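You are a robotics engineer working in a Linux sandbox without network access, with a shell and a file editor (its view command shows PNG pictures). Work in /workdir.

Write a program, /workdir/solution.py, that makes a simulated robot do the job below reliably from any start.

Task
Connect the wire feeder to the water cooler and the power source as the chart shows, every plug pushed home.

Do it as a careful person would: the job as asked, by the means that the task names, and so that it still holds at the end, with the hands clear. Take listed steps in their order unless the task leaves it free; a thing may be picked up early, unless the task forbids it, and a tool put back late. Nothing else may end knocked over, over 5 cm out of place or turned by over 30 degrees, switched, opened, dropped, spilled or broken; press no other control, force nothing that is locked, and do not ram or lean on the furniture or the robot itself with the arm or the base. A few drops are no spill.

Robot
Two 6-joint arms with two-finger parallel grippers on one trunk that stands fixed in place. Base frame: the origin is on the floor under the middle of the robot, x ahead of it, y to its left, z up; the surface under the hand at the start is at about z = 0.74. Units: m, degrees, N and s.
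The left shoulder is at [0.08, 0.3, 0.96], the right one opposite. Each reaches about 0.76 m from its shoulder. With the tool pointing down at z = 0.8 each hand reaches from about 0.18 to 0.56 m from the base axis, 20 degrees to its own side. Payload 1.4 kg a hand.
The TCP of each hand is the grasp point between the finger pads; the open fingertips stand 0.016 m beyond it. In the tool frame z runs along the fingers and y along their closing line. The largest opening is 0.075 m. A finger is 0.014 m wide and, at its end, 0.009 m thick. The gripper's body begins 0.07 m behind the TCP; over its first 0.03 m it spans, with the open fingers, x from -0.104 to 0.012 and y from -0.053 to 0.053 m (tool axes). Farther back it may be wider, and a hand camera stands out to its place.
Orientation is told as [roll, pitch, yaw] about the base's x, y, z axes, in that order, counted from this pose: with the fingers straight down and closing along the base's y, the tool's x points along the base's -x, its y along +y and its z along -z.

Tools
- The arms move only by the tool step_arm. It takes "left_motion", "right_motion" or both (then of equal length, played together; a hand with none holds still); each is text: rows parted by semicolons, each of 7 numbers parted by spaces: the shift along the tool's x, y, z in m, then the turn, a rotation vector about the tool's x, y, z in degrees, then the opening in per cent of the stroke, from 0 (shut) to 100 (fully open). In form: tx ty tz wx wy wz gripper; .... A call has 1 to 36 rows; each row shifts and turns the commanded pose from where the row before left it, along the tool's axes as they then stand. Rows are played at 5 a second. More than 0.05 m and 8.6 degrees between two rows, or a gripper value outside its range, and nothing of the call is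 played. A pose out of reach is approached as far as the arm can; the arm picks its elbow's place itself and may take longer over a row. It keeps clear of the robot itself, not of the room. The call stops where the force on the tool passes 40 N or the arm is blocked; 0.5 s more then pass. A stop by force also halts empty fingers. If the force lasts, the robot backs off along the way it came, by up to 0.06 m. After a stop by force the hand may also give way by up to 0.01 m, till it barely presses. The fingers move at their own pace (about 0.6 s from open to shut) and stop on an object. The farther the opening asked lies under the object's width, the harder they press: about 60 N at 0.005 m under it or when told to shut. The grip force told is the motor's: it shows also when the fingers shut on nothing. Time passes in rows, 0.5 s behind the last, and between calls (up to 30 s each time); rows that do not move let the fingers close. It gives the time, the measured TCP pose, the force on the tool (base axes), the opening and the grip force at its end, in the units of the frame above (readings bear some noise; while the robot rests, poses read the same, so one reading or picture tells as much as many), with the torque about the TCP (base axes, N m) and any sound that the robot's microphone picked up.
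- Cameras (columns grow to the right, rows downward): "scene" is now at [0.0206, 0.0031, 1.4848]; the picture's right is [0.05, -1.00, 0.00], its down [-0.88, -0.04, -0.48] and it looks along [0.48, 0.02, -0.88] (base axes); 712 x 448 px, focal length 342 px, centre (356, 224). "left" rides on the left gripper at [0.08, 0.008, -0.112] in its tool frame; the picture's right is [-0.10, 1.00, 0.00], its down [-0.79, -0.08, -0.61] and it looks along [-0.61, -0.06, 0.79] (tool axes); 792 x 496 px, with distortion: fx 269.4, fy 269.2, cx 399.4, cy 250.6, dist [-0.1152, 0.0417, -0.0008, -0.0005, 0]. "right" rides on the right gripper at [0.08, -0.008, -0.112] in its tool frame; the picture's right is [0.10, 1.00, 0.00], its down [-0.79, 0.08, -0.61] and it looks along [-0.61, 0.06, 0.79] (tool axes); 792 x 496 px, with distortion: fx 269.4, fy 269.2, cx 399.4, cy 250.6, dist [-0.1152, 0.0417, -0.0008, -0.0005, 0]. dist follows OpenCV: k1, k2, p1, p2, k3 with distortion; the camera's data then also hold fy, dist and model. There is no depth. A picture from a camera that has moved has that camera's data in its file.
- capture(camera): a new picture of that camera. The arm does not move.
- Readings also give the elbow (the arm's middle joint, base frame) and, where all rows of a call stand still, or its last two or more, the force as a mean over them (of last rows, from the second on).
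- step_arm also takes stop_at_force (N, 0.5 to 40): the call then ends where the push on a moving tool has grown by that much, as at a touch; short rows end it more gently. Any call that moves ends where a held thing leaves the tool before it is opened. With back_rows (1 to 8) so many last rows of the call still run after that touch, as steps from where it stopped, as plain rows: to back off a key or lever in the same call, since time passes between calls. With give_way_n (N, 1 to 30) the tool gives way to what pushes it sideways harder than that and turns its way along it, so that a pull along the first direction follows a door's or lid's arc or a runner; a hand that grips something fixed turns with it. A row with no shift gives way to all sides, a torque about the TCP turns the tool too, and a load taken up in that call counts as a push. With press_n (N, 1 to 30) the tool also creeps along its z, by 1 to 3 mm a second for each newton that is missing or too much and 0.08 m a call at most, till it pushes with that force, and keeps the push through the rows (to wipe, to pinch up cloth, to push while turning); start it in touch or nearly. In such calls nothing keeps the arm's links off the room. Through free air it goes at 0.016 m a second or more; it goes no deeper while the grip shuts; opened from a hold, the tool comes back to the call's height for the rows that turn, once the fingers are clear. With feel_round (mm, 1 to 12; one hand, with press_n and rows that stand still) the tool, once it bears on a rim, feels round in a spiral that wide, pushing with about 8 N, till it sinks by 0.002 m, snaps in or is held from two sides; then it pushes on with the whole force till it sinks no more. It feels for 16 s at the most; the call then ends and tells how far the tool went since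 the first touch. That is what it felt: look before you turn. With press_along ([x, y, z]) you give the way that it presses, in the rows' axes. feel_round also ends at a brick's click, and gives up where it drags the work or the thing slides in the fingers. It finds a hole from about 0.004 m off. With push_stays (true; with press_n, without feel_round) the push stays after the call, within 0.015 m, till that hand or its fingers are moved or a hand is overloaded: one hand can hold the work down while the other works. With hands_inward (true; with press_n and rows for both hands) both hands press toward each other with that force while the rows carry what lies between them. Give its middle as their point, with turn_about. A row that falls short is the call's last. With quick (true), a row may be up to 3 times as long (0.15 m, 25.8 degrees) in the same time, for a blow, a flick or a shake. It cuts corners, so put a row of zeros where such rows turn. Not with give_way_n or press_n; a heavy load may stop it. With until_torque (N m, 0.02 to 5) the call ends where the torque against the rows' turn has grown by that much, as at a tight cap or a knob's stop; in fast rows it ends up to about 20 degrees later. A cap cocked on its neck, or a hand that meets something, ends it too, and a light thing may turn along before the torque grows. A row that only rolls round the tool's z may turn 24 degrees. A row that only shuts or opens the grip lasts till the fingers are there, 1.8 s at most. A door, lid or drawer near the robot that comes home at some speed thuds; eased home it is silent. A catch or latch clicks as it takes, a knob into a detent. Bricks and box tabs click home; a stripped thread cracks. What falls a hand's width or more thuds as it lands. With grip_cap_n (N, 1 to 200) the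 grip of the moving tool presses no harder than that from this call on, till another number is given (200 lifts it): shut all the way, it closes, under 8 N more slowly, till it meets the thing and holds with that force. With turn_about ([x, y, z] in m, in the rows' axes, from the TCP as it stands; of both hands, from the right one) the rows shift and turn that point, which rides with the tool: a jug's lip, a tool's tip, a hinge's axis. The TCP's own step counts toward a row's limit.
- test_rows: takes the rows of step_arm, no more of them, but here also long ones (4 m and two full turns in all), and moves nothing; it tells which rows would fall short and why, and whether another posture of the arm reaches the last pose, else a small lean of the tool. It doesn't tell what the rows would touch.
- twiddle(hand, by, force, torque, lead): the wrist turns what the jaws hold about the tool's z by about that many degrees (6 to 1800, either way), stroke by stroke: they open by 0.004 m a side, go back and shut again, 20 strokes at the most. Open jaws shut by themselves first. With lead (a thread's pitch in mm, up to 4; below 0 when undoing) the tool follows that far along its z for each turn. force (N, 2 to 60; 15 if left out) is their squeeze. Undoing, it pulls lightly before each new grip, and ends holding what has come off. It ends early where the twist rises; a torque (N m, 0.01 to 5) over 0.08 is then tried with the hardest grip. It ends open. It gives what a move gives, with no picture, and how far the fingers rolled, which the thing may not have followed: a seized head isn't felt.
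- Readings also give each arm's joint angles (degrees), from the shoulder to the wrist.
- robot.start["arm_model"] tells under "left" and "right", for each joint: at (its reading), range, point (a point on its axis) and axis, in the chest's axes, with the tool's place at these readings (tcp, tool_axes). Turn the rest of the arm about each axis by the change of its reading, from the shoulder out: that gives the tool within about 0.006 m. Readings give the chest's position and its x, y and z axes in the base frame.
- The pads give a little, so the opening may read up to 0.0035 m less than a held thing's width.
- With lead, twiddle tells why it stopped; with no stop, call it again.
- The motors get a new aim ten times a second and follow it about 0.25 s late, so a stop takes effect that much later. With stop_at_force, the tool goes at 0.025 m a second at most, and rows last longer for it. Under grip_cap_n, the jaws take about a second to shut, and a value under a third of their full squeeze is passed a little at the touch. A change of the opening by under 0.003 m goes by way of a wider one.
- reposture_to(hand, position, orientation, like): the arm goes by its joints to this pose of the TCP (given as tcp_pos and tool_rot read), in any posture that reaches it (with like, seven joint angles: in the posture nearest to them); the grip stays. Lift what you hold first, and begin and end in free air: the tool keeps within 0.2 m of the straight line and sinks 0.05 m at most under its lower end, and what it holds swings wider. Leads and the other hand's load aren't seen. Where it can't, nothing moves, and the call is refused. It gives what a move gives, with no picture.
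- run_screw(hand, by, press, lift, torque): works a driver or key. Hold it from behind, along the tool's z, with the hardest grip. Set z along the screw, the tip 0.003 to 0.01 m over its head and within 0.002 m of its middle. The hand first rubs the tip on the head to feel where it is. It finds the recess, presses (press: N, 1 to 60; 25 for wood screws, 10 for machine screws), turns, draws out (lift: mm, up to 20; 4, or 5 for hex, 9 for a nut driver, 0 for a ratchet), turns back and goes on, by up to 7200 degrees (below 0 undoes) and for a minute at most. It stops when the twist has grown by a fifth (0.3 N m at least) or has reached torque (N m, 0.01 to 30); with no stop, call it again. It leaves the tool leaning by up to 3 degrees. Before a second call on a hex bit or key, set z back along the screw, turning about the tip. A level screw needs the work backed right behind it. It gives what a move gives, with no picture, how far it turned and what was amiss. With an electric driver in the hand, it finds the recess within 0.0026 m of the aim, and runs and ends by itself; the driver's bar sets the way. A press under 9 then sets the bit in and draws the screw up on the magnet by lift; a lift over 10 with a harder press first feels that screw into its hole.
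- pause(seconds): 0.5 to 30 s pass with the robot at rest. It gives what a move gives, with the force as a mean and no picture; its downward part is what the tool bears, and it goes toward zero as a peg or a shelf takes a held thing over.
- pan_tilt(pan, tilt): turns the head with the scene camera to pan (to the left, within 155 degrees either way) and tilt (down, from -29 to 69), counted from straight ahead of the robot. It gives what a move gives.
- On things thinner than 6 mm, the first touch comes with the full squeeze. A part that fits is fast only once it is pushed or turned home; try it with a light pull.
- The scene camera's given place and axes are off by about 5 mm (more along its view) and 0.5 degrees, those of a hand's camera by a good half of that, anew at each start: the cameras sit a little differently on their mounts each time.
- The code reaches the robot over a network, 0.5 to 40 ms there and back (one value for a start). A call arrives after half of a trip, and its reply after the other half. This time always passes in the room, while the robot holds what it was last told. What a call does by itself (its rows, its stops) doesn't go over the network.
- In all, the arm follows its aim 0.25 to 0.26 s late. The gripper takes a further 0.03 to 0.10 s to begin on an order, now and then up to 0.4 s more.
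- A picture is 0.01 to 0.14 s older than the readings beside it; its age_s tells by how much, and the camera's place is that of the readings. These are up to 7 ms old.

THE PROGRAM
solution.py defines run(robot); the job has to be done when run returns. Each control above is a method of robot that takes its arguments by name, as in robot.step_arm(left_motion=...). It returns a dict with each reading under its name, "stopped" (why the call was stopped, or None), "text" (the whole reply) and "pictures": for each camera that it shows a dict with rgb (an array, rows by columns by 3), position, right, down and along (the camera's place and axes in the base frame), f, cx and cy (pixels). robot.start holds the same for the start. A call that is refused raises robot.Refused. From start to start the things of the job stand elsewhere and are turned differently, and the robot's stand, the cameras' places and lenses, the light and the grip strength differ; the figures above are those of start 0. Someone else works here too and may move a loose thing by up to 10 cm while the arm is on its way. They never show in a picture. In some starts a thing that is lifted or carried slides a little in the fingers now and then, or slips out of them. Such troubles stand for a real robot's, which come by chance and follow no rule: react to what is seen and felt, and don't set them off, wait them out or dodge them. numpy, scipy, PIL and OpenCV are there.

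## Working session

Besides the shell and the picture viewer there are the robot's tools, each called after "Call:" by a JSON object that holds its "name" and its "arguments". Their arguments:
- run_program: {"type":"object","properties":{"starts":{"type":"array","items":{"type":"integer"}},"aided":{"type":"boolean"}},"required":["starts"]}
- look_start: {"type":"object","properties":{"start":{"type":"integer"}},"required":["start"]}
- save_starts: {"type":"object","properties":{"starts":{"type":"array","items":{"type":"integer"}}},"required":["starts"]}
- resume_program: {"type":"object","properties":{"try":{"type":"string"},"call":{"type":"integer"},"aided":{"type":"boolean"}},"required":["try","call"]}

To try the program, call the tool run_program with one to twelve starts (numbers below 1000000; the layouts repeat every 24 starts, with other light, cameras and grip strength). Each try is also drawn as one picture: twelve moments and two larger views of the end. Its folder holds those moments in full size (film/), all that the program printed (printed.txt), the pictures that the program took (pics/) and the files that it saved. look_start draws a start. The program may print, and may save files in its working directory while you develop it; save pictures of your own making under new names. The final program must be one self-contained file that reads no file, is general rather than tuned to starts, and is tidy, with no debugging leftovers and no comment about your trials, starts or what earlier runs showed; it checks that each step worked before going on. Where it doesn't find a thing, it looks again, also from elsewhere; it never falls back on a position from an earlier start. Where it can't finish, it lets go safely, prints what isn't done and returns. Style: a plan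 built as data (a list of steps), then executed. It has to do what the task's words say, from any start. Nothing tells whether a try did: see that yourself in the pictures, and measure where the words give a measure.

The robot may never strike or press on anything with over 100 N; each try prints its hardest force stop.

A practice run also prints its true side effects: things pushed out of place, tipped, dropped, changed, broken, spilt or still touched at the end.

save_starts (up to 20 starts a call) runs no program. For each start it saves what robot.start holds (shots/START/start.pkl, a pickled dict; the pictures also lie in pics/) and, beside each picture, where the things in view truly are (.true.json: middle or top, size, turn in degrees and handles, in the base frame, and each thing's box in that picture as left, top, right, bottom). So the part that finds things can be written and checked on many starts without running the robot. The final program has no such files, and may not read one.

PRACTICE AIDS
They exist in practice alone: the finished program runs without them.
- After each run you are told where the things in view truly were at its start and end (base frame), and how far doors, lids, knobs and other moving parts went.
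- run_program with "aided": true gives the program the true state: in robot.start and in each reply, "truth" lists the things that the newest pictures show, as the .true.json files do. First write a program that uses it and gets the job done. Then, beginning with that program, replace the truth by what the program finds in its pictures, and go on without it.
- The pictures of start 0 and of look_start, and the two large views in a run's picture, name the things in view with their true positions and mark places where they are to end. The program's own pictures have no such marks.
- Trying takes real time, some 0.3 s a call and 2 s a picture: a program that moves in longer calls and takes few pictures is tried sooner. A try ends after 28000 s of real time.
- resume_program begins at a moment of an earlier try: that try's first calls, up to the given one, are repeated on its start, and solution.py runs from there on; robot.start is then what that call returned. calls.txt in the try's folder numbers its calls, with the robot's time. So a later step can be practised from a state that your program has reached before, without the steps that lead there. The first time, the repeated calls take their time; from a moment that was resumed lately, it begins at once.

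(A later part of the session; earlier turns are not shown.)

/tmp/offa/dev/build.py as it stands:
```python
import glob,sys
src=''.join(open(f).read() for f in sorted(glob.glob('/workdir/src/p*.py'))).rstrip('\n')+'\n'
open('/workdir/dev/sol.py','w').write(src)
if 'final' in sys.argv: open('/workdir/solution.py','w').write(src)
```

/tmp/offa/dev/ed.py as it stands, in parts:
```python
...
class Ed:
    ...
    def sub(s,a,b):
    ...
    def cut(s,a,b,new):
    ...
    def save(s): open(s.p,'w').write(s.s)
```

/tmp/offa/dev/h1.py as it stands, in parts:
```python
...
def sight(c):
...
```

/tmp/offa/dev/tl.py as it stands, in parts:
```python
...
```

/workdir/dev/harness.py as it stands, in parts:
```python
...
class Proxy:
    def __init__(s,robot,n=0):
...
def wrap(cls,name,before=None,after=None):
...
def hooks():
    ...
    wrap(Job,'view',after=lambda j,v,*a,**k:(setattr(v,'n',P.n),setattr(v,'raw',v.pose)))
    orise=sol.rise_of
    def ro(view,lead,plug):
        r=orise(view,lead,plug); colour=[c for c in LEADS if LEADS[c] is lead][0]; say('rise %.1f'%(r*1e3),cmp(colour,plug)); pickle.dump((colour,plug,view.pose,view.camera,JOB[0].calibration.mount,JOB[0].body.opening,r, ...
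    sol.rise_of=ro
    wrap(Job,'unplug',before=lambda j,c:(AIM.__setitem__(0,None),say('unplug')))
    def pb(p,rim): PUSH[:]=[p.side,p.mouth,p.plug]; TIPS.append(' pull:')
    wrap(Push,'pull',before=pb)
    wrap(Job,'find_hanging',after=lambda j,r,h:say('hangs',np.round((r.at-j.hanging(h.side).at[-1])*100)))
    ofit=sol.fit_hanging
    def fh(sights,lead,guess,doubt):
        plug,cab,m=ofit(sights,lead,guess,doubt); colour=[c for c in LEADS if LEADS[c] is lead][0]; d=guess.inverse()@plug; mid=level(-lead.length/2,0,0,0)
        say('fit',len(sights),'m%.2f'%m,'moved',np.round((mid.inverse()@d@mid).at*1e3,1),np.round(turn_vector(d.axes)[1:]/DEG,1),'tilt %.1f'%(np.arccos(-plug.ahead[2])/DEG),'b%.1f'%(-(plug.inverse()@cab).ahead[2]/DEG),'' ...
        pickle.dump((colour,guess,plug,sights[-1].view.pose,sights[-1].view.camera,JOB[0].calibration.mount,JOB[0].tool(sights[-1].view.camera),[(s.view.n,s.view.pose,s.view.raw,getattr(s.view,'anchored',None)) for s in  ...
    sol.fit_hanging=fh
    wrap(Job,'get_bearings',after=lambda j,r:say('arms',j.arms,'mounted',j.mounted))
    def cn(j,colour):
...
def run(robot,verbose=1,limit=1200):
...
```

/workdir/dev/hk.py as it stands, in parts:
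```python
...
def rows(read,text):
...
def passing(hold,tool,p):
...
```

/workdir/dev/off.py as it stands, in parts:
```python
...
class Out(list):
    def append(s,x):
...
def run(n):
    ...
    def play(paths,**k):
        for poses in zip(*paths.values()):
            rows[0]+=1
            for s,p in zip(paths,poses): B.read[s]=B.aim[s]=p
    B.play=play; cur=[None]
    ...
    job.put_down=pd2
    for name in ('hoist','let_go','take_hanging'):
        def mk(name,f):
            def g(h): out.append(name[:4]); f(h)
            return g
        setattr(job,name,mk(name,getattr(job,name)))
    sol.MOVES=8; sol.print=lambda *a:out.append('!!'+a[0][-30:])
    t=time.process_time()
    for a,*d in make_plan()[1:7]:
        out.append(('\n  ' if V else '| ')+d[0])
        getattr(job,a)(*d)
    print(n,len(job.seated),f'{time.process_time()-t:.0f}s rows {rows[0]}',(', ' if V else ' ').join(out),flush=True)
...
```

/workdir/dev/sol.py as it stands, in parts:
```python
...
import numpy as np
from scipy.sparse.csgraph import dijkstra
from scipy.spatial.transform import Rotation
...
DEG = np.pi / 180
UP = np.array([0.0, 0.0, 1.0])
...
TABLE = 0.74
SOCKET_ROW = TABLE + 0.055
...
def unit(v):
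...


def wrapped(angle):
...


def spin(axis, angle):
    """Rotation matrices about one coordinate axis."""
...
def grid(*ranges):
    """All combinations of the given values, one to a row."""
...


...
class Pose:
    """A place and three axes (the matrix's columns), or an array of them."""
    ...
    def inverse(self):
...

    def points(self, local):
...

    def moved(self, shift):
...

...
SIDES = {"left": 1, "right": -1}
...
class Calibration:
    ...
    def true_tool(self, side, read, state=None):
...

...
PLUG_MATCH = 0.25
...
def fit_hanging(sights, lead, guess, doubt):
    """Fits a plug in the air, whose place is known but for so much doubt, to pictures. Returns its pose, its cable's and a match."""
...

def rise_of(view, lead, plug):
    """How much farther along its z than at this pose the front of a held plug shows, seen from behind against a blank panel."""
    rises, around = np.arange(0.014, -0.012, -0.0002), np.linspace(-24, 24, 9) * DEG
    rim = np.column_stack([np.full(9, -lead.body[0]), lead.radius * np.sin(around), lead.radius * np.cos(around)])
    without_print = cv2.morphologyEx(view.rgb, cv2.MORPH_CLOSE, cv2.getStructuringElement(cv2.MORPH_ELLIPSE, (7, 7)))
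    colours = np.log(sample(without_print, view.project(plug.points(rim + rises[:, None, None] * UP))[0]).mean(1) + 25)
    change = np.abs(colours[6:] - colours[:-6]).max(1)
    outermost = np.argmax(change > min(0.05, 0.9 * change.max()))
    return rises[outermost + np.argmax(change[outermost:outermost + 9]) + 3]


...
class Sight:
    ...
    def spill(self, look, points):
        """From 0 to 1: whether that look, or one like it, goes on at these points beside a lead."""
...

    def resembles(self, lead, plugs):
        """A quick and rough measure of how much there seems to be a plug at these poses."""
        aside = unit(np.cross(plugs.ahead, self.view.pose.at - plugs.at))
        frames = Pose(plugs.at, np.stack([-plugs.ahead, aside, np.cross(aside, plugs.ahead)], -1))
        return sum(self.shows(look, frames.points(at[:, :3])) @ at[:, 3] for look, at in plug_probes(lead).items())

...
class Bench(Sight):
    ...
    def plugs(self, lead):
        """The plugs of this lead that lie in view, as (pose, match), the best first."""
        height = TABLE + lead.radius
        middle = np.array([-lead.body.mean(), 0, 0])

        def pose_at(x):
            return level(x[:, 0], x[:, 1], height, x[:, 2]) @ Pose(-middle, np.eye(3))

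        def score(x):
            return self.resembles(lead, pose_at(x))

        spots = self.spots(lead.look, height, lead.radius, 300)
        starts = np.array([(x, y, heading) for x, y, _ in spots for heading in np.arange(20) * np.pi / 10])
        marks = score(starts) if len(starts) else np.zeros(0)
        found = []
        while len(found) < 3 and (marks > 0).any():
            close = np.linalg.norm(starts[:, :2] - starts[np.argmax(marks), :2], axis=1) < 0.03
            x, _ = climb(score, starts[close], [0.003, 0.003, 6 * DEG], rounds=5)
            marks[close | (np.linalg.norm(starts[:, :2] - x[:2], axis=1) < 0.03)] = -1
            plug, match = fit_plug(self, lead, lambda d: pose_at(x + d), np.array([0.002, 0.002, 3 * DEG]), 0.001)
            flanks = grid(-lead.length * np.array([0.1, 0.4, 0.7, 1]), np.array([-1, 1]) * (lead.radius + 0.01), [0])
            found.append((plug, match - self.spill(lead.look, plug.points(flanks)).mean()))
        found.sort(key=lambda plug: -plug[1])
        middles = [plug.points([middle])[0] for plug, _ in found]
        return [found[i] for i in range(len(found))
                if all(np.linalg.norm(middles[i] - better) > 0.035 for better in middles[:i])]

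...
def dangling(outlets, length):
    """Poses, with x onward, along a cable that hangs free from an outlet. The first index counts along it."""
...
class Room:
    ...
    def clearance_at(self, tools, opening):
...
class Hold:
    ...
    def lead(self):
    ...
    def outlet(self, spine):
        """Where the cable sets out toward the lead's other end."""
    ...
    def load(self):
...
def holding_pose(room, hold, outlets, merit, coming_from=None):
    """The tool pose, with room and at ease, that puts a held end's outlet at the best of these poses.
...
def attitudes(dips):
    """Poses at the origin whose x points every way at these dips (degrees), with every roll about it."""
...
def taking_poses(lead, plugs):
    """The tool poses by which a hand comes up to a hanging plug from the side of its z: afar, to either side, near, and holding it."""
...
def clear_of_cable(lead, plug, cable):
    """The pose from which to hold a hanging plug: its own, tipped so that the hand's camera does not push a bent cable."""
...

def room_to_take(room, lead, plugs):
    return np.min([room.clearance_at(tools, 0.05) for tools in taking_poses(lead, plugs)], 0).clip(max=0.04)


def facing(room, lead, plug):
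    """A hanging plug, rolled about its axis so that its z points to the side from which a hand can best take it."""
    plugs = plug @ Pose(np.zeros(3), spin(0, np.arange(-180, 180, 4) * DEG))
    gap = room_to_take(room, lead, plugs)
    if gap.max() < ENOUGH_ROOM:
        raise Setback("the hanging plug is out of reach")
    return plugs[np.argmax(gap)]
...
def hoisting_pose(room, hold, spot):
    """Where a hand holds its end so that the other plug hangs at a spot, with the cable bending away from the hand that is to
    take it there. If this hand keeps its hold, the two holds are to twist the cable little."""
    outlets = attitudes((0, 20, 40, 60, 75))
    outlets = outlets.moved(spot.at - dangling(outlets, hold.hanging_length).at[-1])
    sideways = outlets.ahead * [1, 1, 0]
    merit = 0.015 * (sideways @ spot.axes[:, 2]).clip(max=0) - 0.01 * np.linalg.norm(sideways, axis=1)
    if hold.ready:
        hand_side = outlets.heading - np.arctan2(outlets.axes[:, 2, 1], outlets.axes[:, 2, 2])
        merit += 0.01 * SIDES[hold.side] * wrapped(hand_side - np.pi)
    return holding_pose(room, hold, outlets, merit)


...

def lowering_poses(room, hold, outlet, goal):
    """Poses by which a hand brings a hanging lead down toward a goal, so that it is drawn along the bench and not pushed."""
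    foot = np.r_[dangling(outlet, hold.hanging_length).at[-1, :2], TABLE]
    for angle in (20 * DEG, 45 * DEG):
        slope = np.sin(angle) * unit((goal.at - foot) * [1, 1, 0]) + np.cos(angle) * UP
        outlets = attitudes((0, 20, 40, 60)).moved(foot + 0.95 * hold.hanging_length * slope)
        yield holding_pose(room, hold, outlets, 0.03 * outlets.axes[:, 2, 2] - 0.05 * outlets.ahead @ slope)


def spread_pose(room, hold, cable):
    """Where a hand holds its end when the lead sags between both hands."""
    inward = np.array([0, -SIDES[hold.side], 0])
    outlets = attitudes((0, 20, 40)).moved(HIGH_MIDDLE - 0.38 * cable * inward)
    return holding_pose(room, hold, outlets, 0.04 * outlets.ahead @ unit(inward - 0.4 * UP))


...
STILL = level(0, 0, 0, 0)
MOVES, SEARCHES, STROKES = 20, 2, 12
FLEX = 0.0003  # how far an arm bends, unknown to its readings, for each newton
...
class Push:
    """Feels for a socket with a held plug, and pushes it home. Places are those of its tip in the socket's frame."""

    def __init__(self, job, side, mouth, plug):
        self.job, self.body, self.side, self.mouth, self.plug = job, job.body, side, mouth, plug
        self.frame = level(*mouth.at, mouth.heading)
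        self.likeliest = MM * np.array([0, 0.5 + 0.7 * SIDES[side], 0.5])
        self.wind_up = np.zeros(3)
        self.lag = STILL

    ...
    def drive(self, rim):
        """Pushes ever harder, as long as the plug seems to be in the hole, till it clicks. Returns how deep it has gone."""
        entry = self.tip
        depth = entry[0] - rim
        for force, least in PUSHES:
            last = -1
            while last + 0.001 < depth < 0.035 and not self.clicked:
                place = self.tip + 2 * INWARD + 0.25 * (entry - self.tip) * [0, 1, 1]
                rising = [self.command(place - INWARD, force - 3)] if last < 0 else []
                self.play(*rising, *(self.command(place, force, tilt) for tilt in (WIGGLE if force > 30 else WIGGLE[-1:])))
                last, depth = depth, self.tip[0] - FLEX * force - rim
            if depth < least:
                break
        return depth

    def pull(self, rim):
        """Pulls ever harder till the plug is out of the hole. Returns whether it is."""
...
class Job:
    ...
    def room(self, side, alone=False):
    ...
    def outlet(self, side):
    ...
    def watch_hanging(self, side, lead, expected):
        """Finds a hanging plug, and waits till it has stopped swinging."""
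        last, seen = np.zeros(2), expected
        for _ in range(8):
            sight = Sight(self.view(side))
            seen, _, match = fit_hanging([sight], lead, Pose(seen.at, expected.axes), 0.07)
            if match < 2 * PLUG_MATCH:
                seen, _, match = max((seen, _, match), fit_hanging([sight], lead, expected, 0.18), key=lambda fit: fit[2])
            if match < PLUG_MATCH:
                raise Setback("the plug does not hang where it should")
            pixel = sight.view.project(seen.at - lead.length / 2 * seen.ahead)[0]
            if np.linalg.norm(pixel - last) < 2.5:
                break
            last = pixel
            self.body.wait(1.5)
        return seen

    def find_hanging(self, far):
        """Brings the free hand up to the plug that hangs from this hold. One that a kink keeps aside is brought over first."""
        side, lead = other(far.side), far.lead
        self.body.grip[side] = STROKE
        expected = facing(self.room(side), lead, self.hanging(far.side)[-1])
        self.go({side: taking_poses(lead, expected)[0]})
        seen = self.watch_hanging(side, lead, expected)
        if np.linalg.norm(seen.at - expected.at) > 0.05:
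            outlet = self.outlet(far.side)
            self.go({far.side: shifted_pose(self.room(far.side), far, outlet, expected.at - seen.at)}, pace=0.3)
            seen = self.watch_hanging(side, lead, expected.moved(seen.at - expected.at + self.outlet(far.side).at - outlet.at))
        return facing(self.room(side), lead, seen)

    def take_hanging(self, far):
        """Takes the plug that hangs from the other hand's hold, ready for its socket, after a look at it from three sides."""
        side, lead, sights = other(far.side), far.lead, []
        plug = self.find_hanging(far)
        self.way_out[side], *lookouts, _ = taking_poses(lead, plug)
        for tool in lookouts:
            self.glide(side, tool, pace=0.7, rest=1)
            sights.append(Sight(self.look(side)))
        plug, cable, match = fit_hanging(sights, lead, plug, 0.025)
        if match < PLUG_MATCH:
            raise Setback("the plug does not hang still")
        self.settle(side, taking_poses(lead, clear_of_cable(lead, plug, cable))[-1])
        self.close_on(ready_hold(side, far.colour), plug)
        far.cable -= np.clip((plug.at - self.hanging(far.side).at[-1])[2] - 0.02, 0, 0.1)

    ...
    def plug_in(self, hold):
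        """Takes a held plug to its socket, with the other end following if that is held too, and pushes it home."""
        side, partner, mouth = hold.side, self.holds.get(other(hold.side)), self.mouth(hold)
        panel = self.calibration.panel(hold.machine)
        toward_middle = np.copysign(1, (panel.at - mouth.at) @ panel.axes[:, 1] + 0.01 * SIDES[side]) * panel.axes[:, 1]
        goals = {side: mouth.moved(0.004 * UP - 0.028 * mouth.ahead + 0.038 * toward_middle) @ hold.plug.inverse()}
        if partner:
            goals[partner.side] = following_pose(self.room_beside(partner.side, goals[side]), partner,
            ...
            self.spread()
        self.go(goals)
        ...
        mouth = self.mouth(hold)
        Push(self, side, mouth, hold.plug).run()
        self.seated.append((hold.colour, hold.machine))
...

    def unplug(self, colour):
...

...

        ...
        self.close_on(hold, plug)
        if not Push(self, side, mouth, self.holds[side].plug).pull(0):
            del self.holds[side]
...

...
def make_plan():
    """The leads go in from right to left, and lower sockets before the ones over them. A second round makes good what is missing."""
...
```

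```bash
cd /workdir/dev && python3 sm.py '027*' 2>&1 | cut -c1-260 | grep -i -E '####|thud'; python3 sm.py '02[89]*' 2>&1 | cut -c1-200
```

```text
##### 027_start0
blue 454s: [219] L~c 11/+35@89 s28 r-15 m-3 0.67 hoist [229] R~f 24/-1@-88 s28 flip m0 0.63 down THUD, THUD [242] R!f 27/-42@-94 m14 0.49 down [255] L!c 25/+38@90 m-4 0.65 high10 down [268] L!c 15/+26@74 r-7 m9 0.62 pushRf276 roll5 ok x1 pushLc300 ok x2
##### 027_start10
green 186s: [103] L~f 10/+10@104 s80 flip r15 m-3 0.75 hoist [113] R~p 9/+16@-70 s116 r15 m-10 0.35 down [126] R!p 19/-43@-76 m14 0.61 down [139] L!f 19/+46@82 m14 0.70 THUD !!146  row 10 (left hand): the held thing left the too; !!146 !! The green lead has sl
##### 027_start11
green 185s: [104] L~f 3/+19@85 s28 flip r30 m-13 0.67 high5 hoist THUD !!111  row 22 (left hand): the held thing left the too; !!111 !! The green lead has slipped out of the left ha; THUD [114] L!f 1/+39@77 r-30 m-8 0.78 high7 [121] R~p 14/-6@-99 s36 flip m-12
blue 727s: [391] L~c -4/+43@67 s28 r-15 m-2 0.61 hoist THUD !!398  row 10 (left hand): the held thing left the too; !!398 !! The blue lead has slipped out of the left han; [401] L~c -2/+42@81 s44 l-20 m-3 0.66 [408] R~f 4/+7@-106 s152 flip l40 r-15 m-34 0.44 b
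##### 027_start2
##### 027_start20
blue 649s: [339] L~c -1/+46@85 s28 flip m3 0.37 hoist !!346  row 17 (left hand):  40 N ; [347] NOHOLD hoist THUD, THUD !!348  row 6 (left hand): the held thing left the tool; !!348 !! The blue lead has slipped out of the left han; [351] L!c 15/+19@-110 r7 m9 0
##### 027_start3
##### 027_start4
##### 027_start5
##### 028_start1
black 23s: [10] L~f 26/+29@87 s34 m2 0.83 hoist takeR18. (m0.51) (m0.54) !!31 the fingers did not close on it alone; hoist takeR35. (m0.65) (m0.19) !!44 the plug does not hang where it should; hoist t
green 274s: [132] R~p 21/-54@-97 s28 m3 0.67 hoist takeL140. (m0.68) (m0.43) letgo SHORT takeR154. (m0.87) (m0.91) !!" hoist takeR169. (m0.72) (m0.91) !!" hoist takeR187. (m0.57) (m0.39) pushLf201 !!2
##### 028_start2
black 23s: [10] L~f 21/+26@87 s34 flip m2 0.88 hoist takeR18. (m0.65) (m0.12) !!27 the plug does not hang where it should; hoist takeR30. (m0.80) (m0.19) !!" hoist takeR41. (m0.74) (m0.20) !!" down TH
green 178s: [73] R~p 12/-41@-87 s28 m3 0.75 hoist takeL81. (m0.41) (m0.51) !!94 the fingers did not close on it alone; hoist takeL98. (m0.84) (m0.66) letgo takeR113. (m0.87) (m0.78) !!" hoist takeR127
##### 028_start20
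black 23s: [10] R~p 26/-27@-89 s34 m2 0.80 hoist SHORT takeL18. (m0.60) (m0.72) letgo takeR35. (m0.72) (m0.20) !!43 the plug does not hang where it should; hoist takeR46. (m0.84) (m0.65) !!59 the fing
green 265s: [131] L~f 11/+15@95 s28 flip r15 m-1 0.67 hoist takeR139. (m0.11) !!" hoist takeR147. (m0.86) (m0.56) !!159 the fingers did not close on it alone; hoist takeR163. (m0.82) (m0.25) letgo tak
##### 028_start3
black 22s: [10] L~f 23/+15@88 s34 flip m2 0.84 hoist takeR18. (m0.70) (m0.61) !!31 the fingers did not close on it alone; hoist takeR35. (m0.84) (m0.40) !!" hoist takeR48. (m0.77) (m0.32) !!" down [71
green 255s: [124] L~f 13/+44@100 s80 m0 0.79 hoist takeR132. (m0.75) (m0.72) letgo !!144 there is no clear way; letgo takeL148. (m0.36) (m0.52) pushLf164 ok x5 pushRp200 roll20 ok x8
##### 028_start5
black 23s: [10] L~f 24/+20@90 s34 flip m2 0.83 hoist takeR19. !!21 the hanging plug is out of reach; hoist takeR23. (m0.46) (m0.62) letgo takeL41. (m0.97) (m0.81) pushLf56 roll-5 !!100 the plug did no
green 365s: [198] R~p 7/-29@-82 s44 flip l-20 r-15 m-2 0.68 high13 !!" [207] R~p 6/-26@-79 s80 flip r-15 m-3 0.71 hoist takeL215. (m0.47) (m0.71) !!" hoist takeL232. (m0.65) (m0.68) letgo takeR249. (m
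##### 029_start1
black 23s: [10] L~f 26/+29@87 s34 m2 0.80 hoist takeR18...... (m0.87) letgo takeL44.. (m0.79) pushLf60 ok x2 pushRp89 roll35 ok x3
green 208s: [123] L~f 14/+8@92 s80 flip m0 0.84 hoist takeR131...... (m0.74) letgo takeL157.. (m0.69) pushLf173 ok x3 pushRp202 ok x1
##### 029_start2
black 24s: [10] L~f 21/+26@86 s34 flip m2 0.91 hoist takeR18.. (m0.41) !!28 the plug does not hang still; hoist takeR31.. (m0.48) !!" hoist takeR44.. (m0.46) !!" hoist takeR57.. (m0.47) !!" hoist take
green 295s: [125] R~p 11/-40@-88 s28 m3 0.74 hoist takeL133... (m0.82) letgo takeR153.... (m0.86) pushLf174 ok x2 pushRp199 ok x1
##### 029_start20
black 23s: [10] R~p 26/-27@-90 s34 m2 0.78 hoist takeL18..... (m0.89) letgo SHORT takeR41... (m0.83) SHORT !!59  row 14 (right hand):  46 N ; letgo !!59 there is no clear way; letgo SHORT SHORT !!61 t
green 186s: [71] R~p 8/-34@-85 s28 r15 m-1 0.67 SHORT !!" SHORT !!" SHORT !!" hoist takeL82 SHORT !!" SHORT !!" SHORT !!" SHORT !!" hoist SHORT !!87 the right arm fell short; SHORT !!88  row 3 (left h
##### 029_start3
black 24s: [10] L~f 23/+15@88 s34 flip m2 0.83 hoist takeR18.. (m0.75) letgo takeL36.. (m0.88) pushLf53 ok x2 pushRp86 roll35 ok x1
green 193s: [114] L~f 16/+48@101 s28 flip m3 0.81 hoist takeR122.. (m0.77) letgo takeL140.. (m0.78) pushLf157 ok x2 pushRp184 roll20 ok x1
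##### 029_start5
black 25s: [10] L~f 24/+20@89 s34 flip m2 0.83 hoist takeR18.. (m0.84) letgo takeL36.. (m0.79) pushLf52 roll-5 ok x1 pushRp82 roll35 ok x1
green 191s: [107] R~p 11/-22@-88 s116 l20 m-3 0.47 hoist takeL115.. (m0.70) letgo SHORT takeR133.. (m0.78) !!147 the fingers did not close on it alone; hoist takeR151.. (m0.78) !!" hoist takeR168.. (m
```

```bash
cd /workdir/dev && python3 - <<'E'
from PIL import Image, ImageDraw
W=Image.new('RGB',(1980,1320))
for i,n in enumerate((0,3,4,5,6,8,10,11,12,15,16,22)):
    im=Image.open(f'/workdir/shots/{n}/pics/000_scene.png').crop((180,130,530,305)).resize((660,330),Image.BICUBIC); ImageDraw.Draw(im).text((5,5),str(n),fill=(255,255,0),font_size=24); W.paste(im,(660*(i%3),330*(i//3)))
W.save('g.png')
E
```

```text
(no output)
```

View /workdir/dev/g.png

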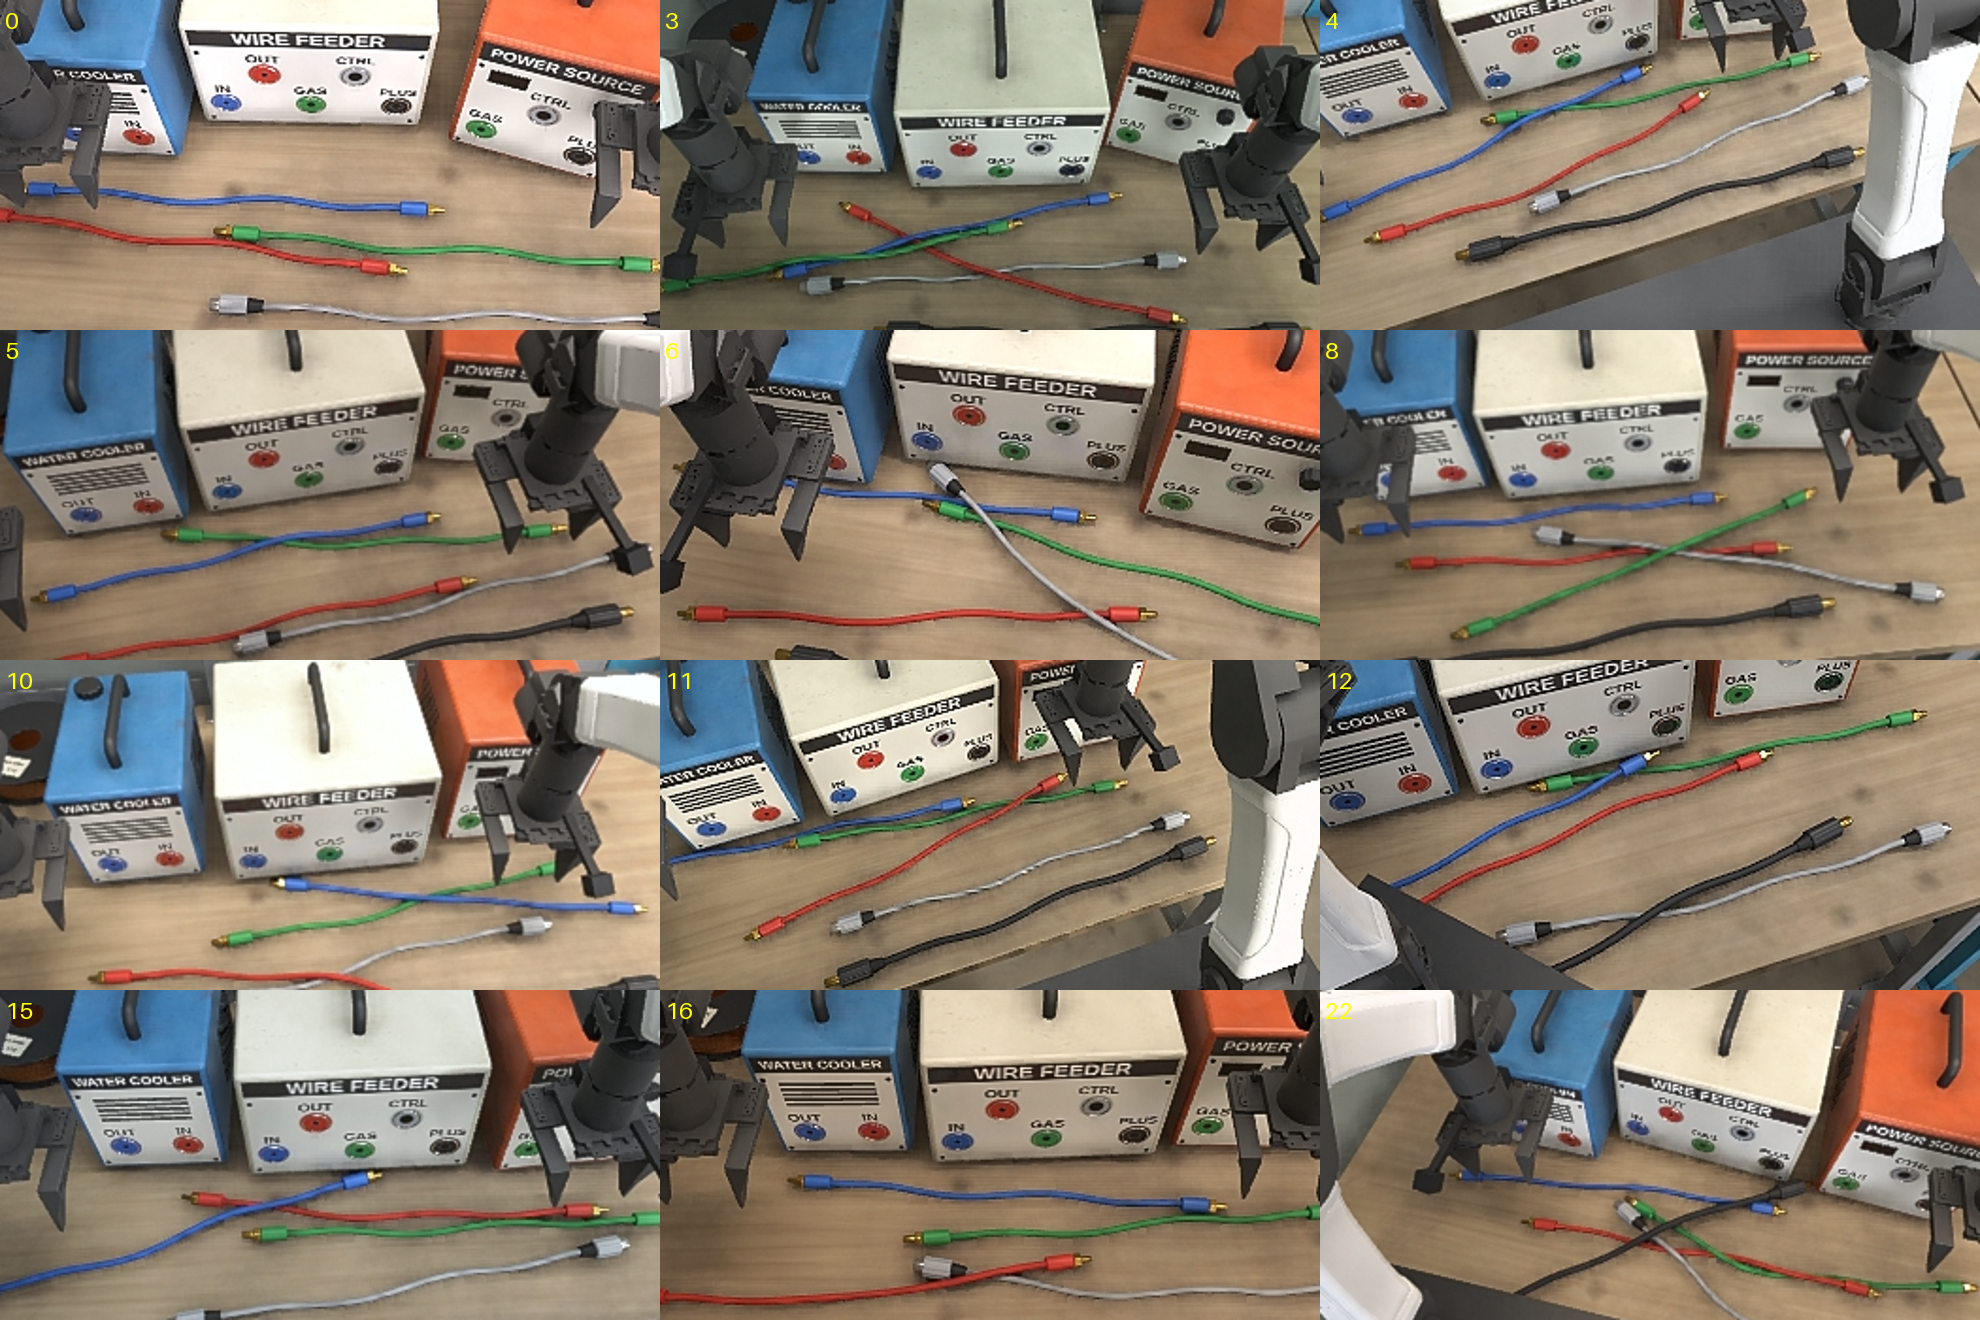

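```bash
cd /workdir/dev && python3 tl.py 031_start3 26 38 -j | cut -c1-260; python3 - <<'E'
import pickle
for n,name,kw,r in pickle.load(open('/workdir/runs/031_start3/log.pkl','rb')):
    if 26<=n<=38 and 'reach' in r['text']: print(n,[l for l in r['text'].split('\n') if 'reach' in l])
E
```

```text
[26 67s] fit 1 m0.55 moved [-4.6 3.5 9.7] [ 6. -6.3] tilt 9.0 b1.8 T(21 2.3 -15.3) tilt 5
[26 67s] hangs [-2. -3. 3.]
    27 r 3 [ 0.335 -0.106  0.979] [  6  20   0 111  66  30  83] [ 2.  0. -0.] 0.0747
    29 r 4 [ 0.247 -0.124  0.99 ] [  3   1   0 131  68  31  79] [ 3. -1. -0.] 0.0747
    31 r 3 [ 0.281 -0.084  0.975] [ 13   6   0 125  54  35  97] [-3. -1. -1.] 0.0747
[32 74s] fit 3 m0.74 moved [ 19.3 -0.2 -14.5] [-5.1 4.3] tilt 3.2 b-0.6 TTT T(2 0.1 -1.1) tilt 5
    33 r 4 [ 0.268 -0.027  0.955] [ 28   2   0 128  38  46 117] [-0.  0.  0.] 0.0747
[33 78s] | right hand out of reach, approached as far as the arm can: row 3 (row 3: joint 6 at its end (1 is at the shoulder); shor
    34 r 2 [ 0.269 -0.026  0.955] [ 28   2   0 128  38  47 117] [-0. -1. -0.] 0.0747
[34 79s] | right hand out of reach, approached as far as the arm can: row 1 (row 1: joint 6 at its end (1 is at the shoulder); shor
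    35 r 2 [ 0.269 -0.026  0.955] [ 28   2   0 128  38  47 117] [ 0. -1. -1.] 0.0747
[35 80s] | right hand out of reach, approached as far as the arm can: row 1 (row 1: joint 6 at its end (1 is at the shoulder); shor
    36 r 2 [ 0.269 -0.026  0.954] [ 28   2   0 128  37  47 118] [ 1.  0. -0.] 0.0244
[36 81s] shut 0.0244
[36 81s] taken 0.0244 [ 1.2 0. -6.1]
    37 r 6 [ 0.295 -0.144  0.992] [ -2  18   0 118  80  28  62] [-3.  2. -0.] 0.0244
[37 82s] letgo L
[37 82s] carry L 17/+23@88 h42 r-60 R 17/-17@-47 h42 r45
    38 l 17 [0.288 0.214 1.16 ] [ 57 -33   0 109  60 136 -54] [ 1.  2. -1.] 0.0249
    38 r 17 [ 0.3   -0.195  1.154] [ 43 -32   0 104  65 134  93] [ 1. -2.  1.] 0.0244
[38 87s] carry R 12/+13@43 h68 dip-75 r-45 L 19/+13@163 h20 dip60
33 ['right hand out of reach, approached as far as the arm can: row 3 (row 3: joint 6 at its end (1 is at the shoulder); short by 0.007 m and 1.0 degrees)']
34 ['right hand out of reach, approached as far as the arm can: row 1 (row 1: joint 6 at its end (1 is at the shoulder); short by 0.007 m and 1.0 degrees)']
35 ['right hand out of reach, approached as far as the arm can: row 1 (row 1: joint 6 at its end (1 is at the shoulder); short by 0.006 m and 1.0 degrees)']
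```

```bash
cd /workdir && python3 - <<'E'
import sys; sys.path.insert(0,'dev')
from ed import Ed
e=Ed('p1')
e.sub("from scipy.sparse.csgraph","from scipy.ndimage import median_filter\nfrom scipy.sparse.csgraph")
e=Ed('p4')
e.sub('''    change = np.abs(colours[6:] - colours[:-6]).max(1)
''','''    slope = colours[6:] - colours[:-6]
    change = np.abs(slope - median_filter(slope, (35, 1), mode="nearest")).max(1)
''')
e.sub('''            flanks = grid(-lead.length * np.array([0.1, 0.4, 0.7, 1]), np.array([-1, 1]) * (lead.radius + 0.01), [0])
            found.append((plug, match - self.spill(lead.look, plug.points(flanks)).mean()))
''','''            found.append((plug, match - self.blends_in(lead, plug)))
''')
e.sub('''    def resembles(self, lead, plugs):''','''    def blends_in(self, lead, plug):
        """From 0 to 1: whether what lies to the left and right of a plug looks just like it."""
        flanks = grid(-lead.length * np.array([0.1, 0.4, 0.7, 1]), np.array([-1, 1]) * (lead.radius + 0.01), [0])
        return self.spill(lead.look, plug.points(flanks)).mean()

    def resembles(self, lead, plugs):''')
e.sub('''def rise_of(view''','''def find_hanging(sight, lead, guess, doubt):
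    """A hanging plug as one picture shows it, and how credible that is."""
    plug, _, match = fit_hanging([sight], lead, guess, doubt)
    return plug, match - sight.blends_in(lead, plug)


def rise_of(view''')
e=Ed('p6')
e.sub('''def room_to_take(room, lead, plugs):
    return np.min([room.clearance_at(tools, 0.05) for tools in taking_poses(lead, plugs)], 0).clip(max=0.04)
''','''def room_to_take(room, lead, plugs):
    return np.min([room.clearance_at(tools, 0.05) for tools in taking_poses(lead, plugs)], 0).clip(max=0.04)


def eased(room, lead, plug):
    """A hanging plug that a hand is about to take, rolled a little about its axis if the arm would be cramped."""
    rolls = np.arange(-20, 21, 2) * DEG
    plugs = plug @ Pose(np.zeros(3), spin(0, rolls))
    return plugs[np.argmax(room.clearance_at(taking_poses(lead, plugs)[-1], 0.05).clip(max=0.015) - 0.01 * np.abs(rolls))]
''')
e.sub('''    outlets = attitudes((0, 20, 40, 60, 75))
    outlets = outlets.moved(spot.at''','''    outlets = attitudes((0, 20, 40, 50, 60, 75))
    outlets = outlets.moved(spot.at''')
e.sub('''        merit += 0.01 * SIDES[hold.side] * wrapped(hand_side - np.pi)
''','''        merit += 0.01 * SIDES[hold.side] * wrapped(hand_side - np.pi) + 0.12 * outlets.axes[:, 2, 2].clip(max=0.6)
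''')
e.cut('def lowering_poses','def spread_pose','''def lowering_poses(room, hold, outlet, goal):
    """Poses by which a hand sets a hanging lead's foot down before the machines and then leans the lead toward a goal."""
    front = room.calibration.front
    foot = front.points([(-0.12, front.inverse().points([outlet.at])[0, 1], TABLE - SOCKET_ROW)])[0]
    for angle in np.array([0, 20, 45]) * DEG:
        slope = np.sin(angle) * unit((goal.at - foot) * [1, 1, 0]) + np.cos(angle) * UP
        outlets = attitudes((0, 20, 40, 60))
        outlets = outlets.moved(foot + (hold.hanging_length - 0.24) * slope - dangling(outlets, 0.2).at[-1])
        yield holding_pose(room, hold, outlets, 0.03 * outlets.axes[:, 2, 2] - 0.05 * outlets.ahead @ slope)


''')
e=Ed('p7')
e.sub("MOVES, SEARCHES, STROKES = 20, 2, 12","MOVES, SEARCHES, STROKES = 20, 2, 9")
e.sub('''    def __init__(self, job, side, mouth, plug):
        self.job, self.body, self.side, self.mouth, self.plug = job, job.body, side, mouth, plug
''','''    def __init__(self, job, hold, mouth):
        self.job, self.body, self.side, self.mouth, self.plug = job, job.body, hold.side, mouth, hold.plug
        self.deepest = hold.lead.pin + 0.006
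''')
e.sub("0.5 + 0.7 * SIDES[side], 0.5])","0.5 + 0.7 * SIDES[hold.side], 0])")
e.sub("depth < 0.035 and","depth < self.deepest and")
e.sub("Push(self, side, mouth, hold.plug).run()","Push(self, hold, mouth).run()")
e.sub("Push(self, side, mouth, self.holds[side].plug).pull(0)","Push(self, self.holds[side], mouth).pull(0)")
e.sub('''            seen, _, match = fit_hanging([sight], lead, Pose(seen.at, expected.axes), 0.07)
            if match < 2 * PLUG_MATCH:
                seen, _, match = max((seen, _, match), fit_hanging([sight], lead, expected, 0.18), key=lambda fit: fit[2])
''','''            seen, match = find_hanging(sight, lead, Pose(seen.at, expected.axes), 0.07)
            if match < 2 * PLUG_MATCH:
                seen, match = max((seen, match), find_hanging(sight, lead, expected, 0.15), key=lambda fit: fit[1])
''')
e.sub("def find_hanging(self, far)","def reach_for_hanging(self, far)")
e.sub("self.find_hanging(far)","self.reach_for_hanging(far)")
e.sub("clear_of_cable(lead, plug, cable))[-1])","eased(self.room(side), lead, clear_of_cable(lead, plug, cable)))[-1])")
e=Ed('dev/harness.py')
e.sub("wrap(Job,'find_hanging'","wrap(Job,'reach_for_hanging'")
e=Ed('dev/off.py')
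e.sub('''        for poses in zip(*paths.values()):
            rows[0]+=1
''','''        if HO and len(paths)==2 and len(job.holds)==2:
            import hk
            x=None; o={s:[] for s in SIDES}
            for i,poses in enumerate(zip(*paths.values())):
                T={s:job.calibration.true_tool(s,p) for s,p in zip(paths,poses)}
                p,x=hk.rod(*[job.holds[s].outlet(T[s]@job.holds[s].in_hand) for s in SIDES],job.cable,x)
                for s,pp in zip(SIDES,(p,p[::-1])):
                    q=hk.passing(job.holds[s],T[s],pp)
                    if q and i%2==0: o[s].append('%d,%d'%q)
            for s in SIDES:
                if o[s]: print('\\n      ',s[0],*o[s],end=' ')
        for poses in zip(*paths.values()):
            rows[0]+=1
''')
e.sub("for a,*d in make_plan()[1:7]:","for a,*d in make_plan()[1:3 if HO else 7]:")
E
python3 dev/build.py; cd dev; python3 rs.py '031*' | awk '{printf "%s:%s %s %s t%s | ", substr($1,10),$2,$3,$8,$11}'; echo; (timeout 200 python3 off.py -v -h 1 > /tmp/o1.txt 2>&1 & timeout 200 python3 off.py -v -h 7 > /tmp/o2.txt 2>&1; wait); sed 's/\[[0-9]*\] //g' /tmp/o1.txt /tmp/o2.txt
```

```text
1:81 black -0.0 t0.2 | 1:138 black 5.6 t2.2 | 1:169 black 1.6 t1.4 | 10:63 black 3.8 t4.5 | 10:129 black 6.2 t3.2 | 10:163 black 5.8 t3.6 | 10:250 grey 2.8 t2.0 | 2:107 grey 2.2 t0.9 | 2:167 grey 3.6 t0.7 | 2:196 grey -0.2 t-0.4 | 22:58 green 1.2 t0.7 | 22:114 green -0.8 t-0.5 | 22:141 green -2.0 t-2.0 | 3:64 black 3.4 t3.0 | 3:125 black 2.6 t0.8 | 3:157 black 1.2 t1.8 | 3:242 grey 0.8 t0.0 | 7:63 green 1.8 t2.0 | 7:133 green -1.0 t-0.7 | 7:164 green -1.0 t-1.0 | 7:243 grey -6.6 t-6.9 | 7:269 grey -3.2 t-3.8 | 

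  black, L 26/+29@89 s34 l0 r0 m12, hois, >L 23/-4@120 h71 dip-75 #22, take, let_, 
       r -48,-136 -46,-179 -35,-189 -32,-191 -41,-186 -54,-165 -50,-133 >L 19/+23@60 h43 dip-20 r-45 R 20/-16@-45 h42 r45 #14, 
       r -67,-116 -108,-91 -112,-52 -83,-31 -55,-44 >R 13/+3@-15 h66 dip-40 r45 L 19/+12@60 h22 dip45 r-30 #9, take, 
       l 31,-110 33,-153 23,-171 18,-177 26,-175 43,-158 50,-129 40,-101 
       r -23,-45 -40,-34 -57,-37 -69,-48 -74,-63 -71,-79 -59,-93 -40,-101 >R 20/-16@-45 h42 r45 L 20/+21@45 h42 r-45 #15, 
       l 39,-112 31,-140 -1,-154 -58,-176 99,-99 -168,-127 -241,-63 
       r -41,-95 -41,-86 -33,-85 -26,-79 -19,-79 -7,-81 6,-73 >L 9/-7@-0 h6 R 24/-46@-91 h7 #13, IN, >R 11/-30@-1 h6 r35 #13, IN, 
  green, R 16/-36@-93 s28 l-20 r15 m9, hois, >R 33/-48@-150 h59 dip-40 r90 #13, >R 27/+6@-135 h66 dip-60 r-150 #24, take, let_, 
       l 53,-151 35,-192 18,-197 8,-197 9,-197 25,-191 40,-170 36,-139 >R 20/-17@-60 h42 dip-20 r60 L 21/+19@45 h42 r-45 #15, 
       l 55,-136 87,-118 105,-87 103,-59 86,-48 58,-53 >L 13/-12@-15 h64 dip-60 r-15 R 21/-18@-105 h23 dip30 #12, take, 

  black, L 26/+20@93 s34 l0 r0 m12, hois, >L 19/-10@108 h70 dip-60 r165 #27, take, let_, 
       r -43,-115 -50,-175 -41,-189 -36,-193 -38,-191 -47,-183 -55,-165 -53,-141 -40,-118 >L 23/+16@63 h43 dip-20 r-45 R 22/-23@-42 h42 r45 #17, 
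       r -62,-113 -92,-85 -94,-48 -72,-27 -46,-28 >R 10/+2@3 h68 dip-60 r30 L 14/+10@78 h22 dip45 r-15 #10, take, 
       l 39,-119 43,-158 35,-172 34,-176 46,-169 56,-144 49,-114 
       r -8,-31 -28,-25 -45,-31 -58,-44 -64,-61 -62,-79 -49,-95 >R 22/-23@-42 h42 r45 L 24/+13@48 h42 r-45 #14, 
       l 28,-102 4,-105 -23,-108 -60,-110 -123,-108 99,-99 
       r -36,-104 -27,-108 -15,-107 -3,-101 7,-89 14,-74 >L 9/-7@0 h6 R 21/-46@-80 h7 #11, IN, >R 9/-31@5 h6 r35 #12, IN, 
  green, L 12/+9@100 s28 l-20 r0 m12, hois, >L 17/+11@93 h56 dip-20 r-75 #14, >L 22/-17@153 h66 dip-60 r165 #13, take, let_, 
       r 52,-161 -41,-188 -23,-191 -13,-192 -19,-194 -38,-185 -44,-155 >L 24/+14@63 h42 dip-20 r-60 R 23/-22@-42 h42 r45 #14, 
       r -56,-134 -87,-115 -102,-86 -97,-62 -74,-53 -37,-58 >R 11/+5@3 h64 dip-60 r15 L 16/+13@93 h23 dip30 #11, take, 
       l 41,-134 34,-167 19,-178 13,-182 24,-179 44,-163 46,-133 
       r -6,-32 -33,-30 -53,-40 -66,-56 -70,-75 -64,-95 -49,-112 >R 23/-22@-42 h42 r45 L 25/+12@48 h42 r-45 #14, 
```

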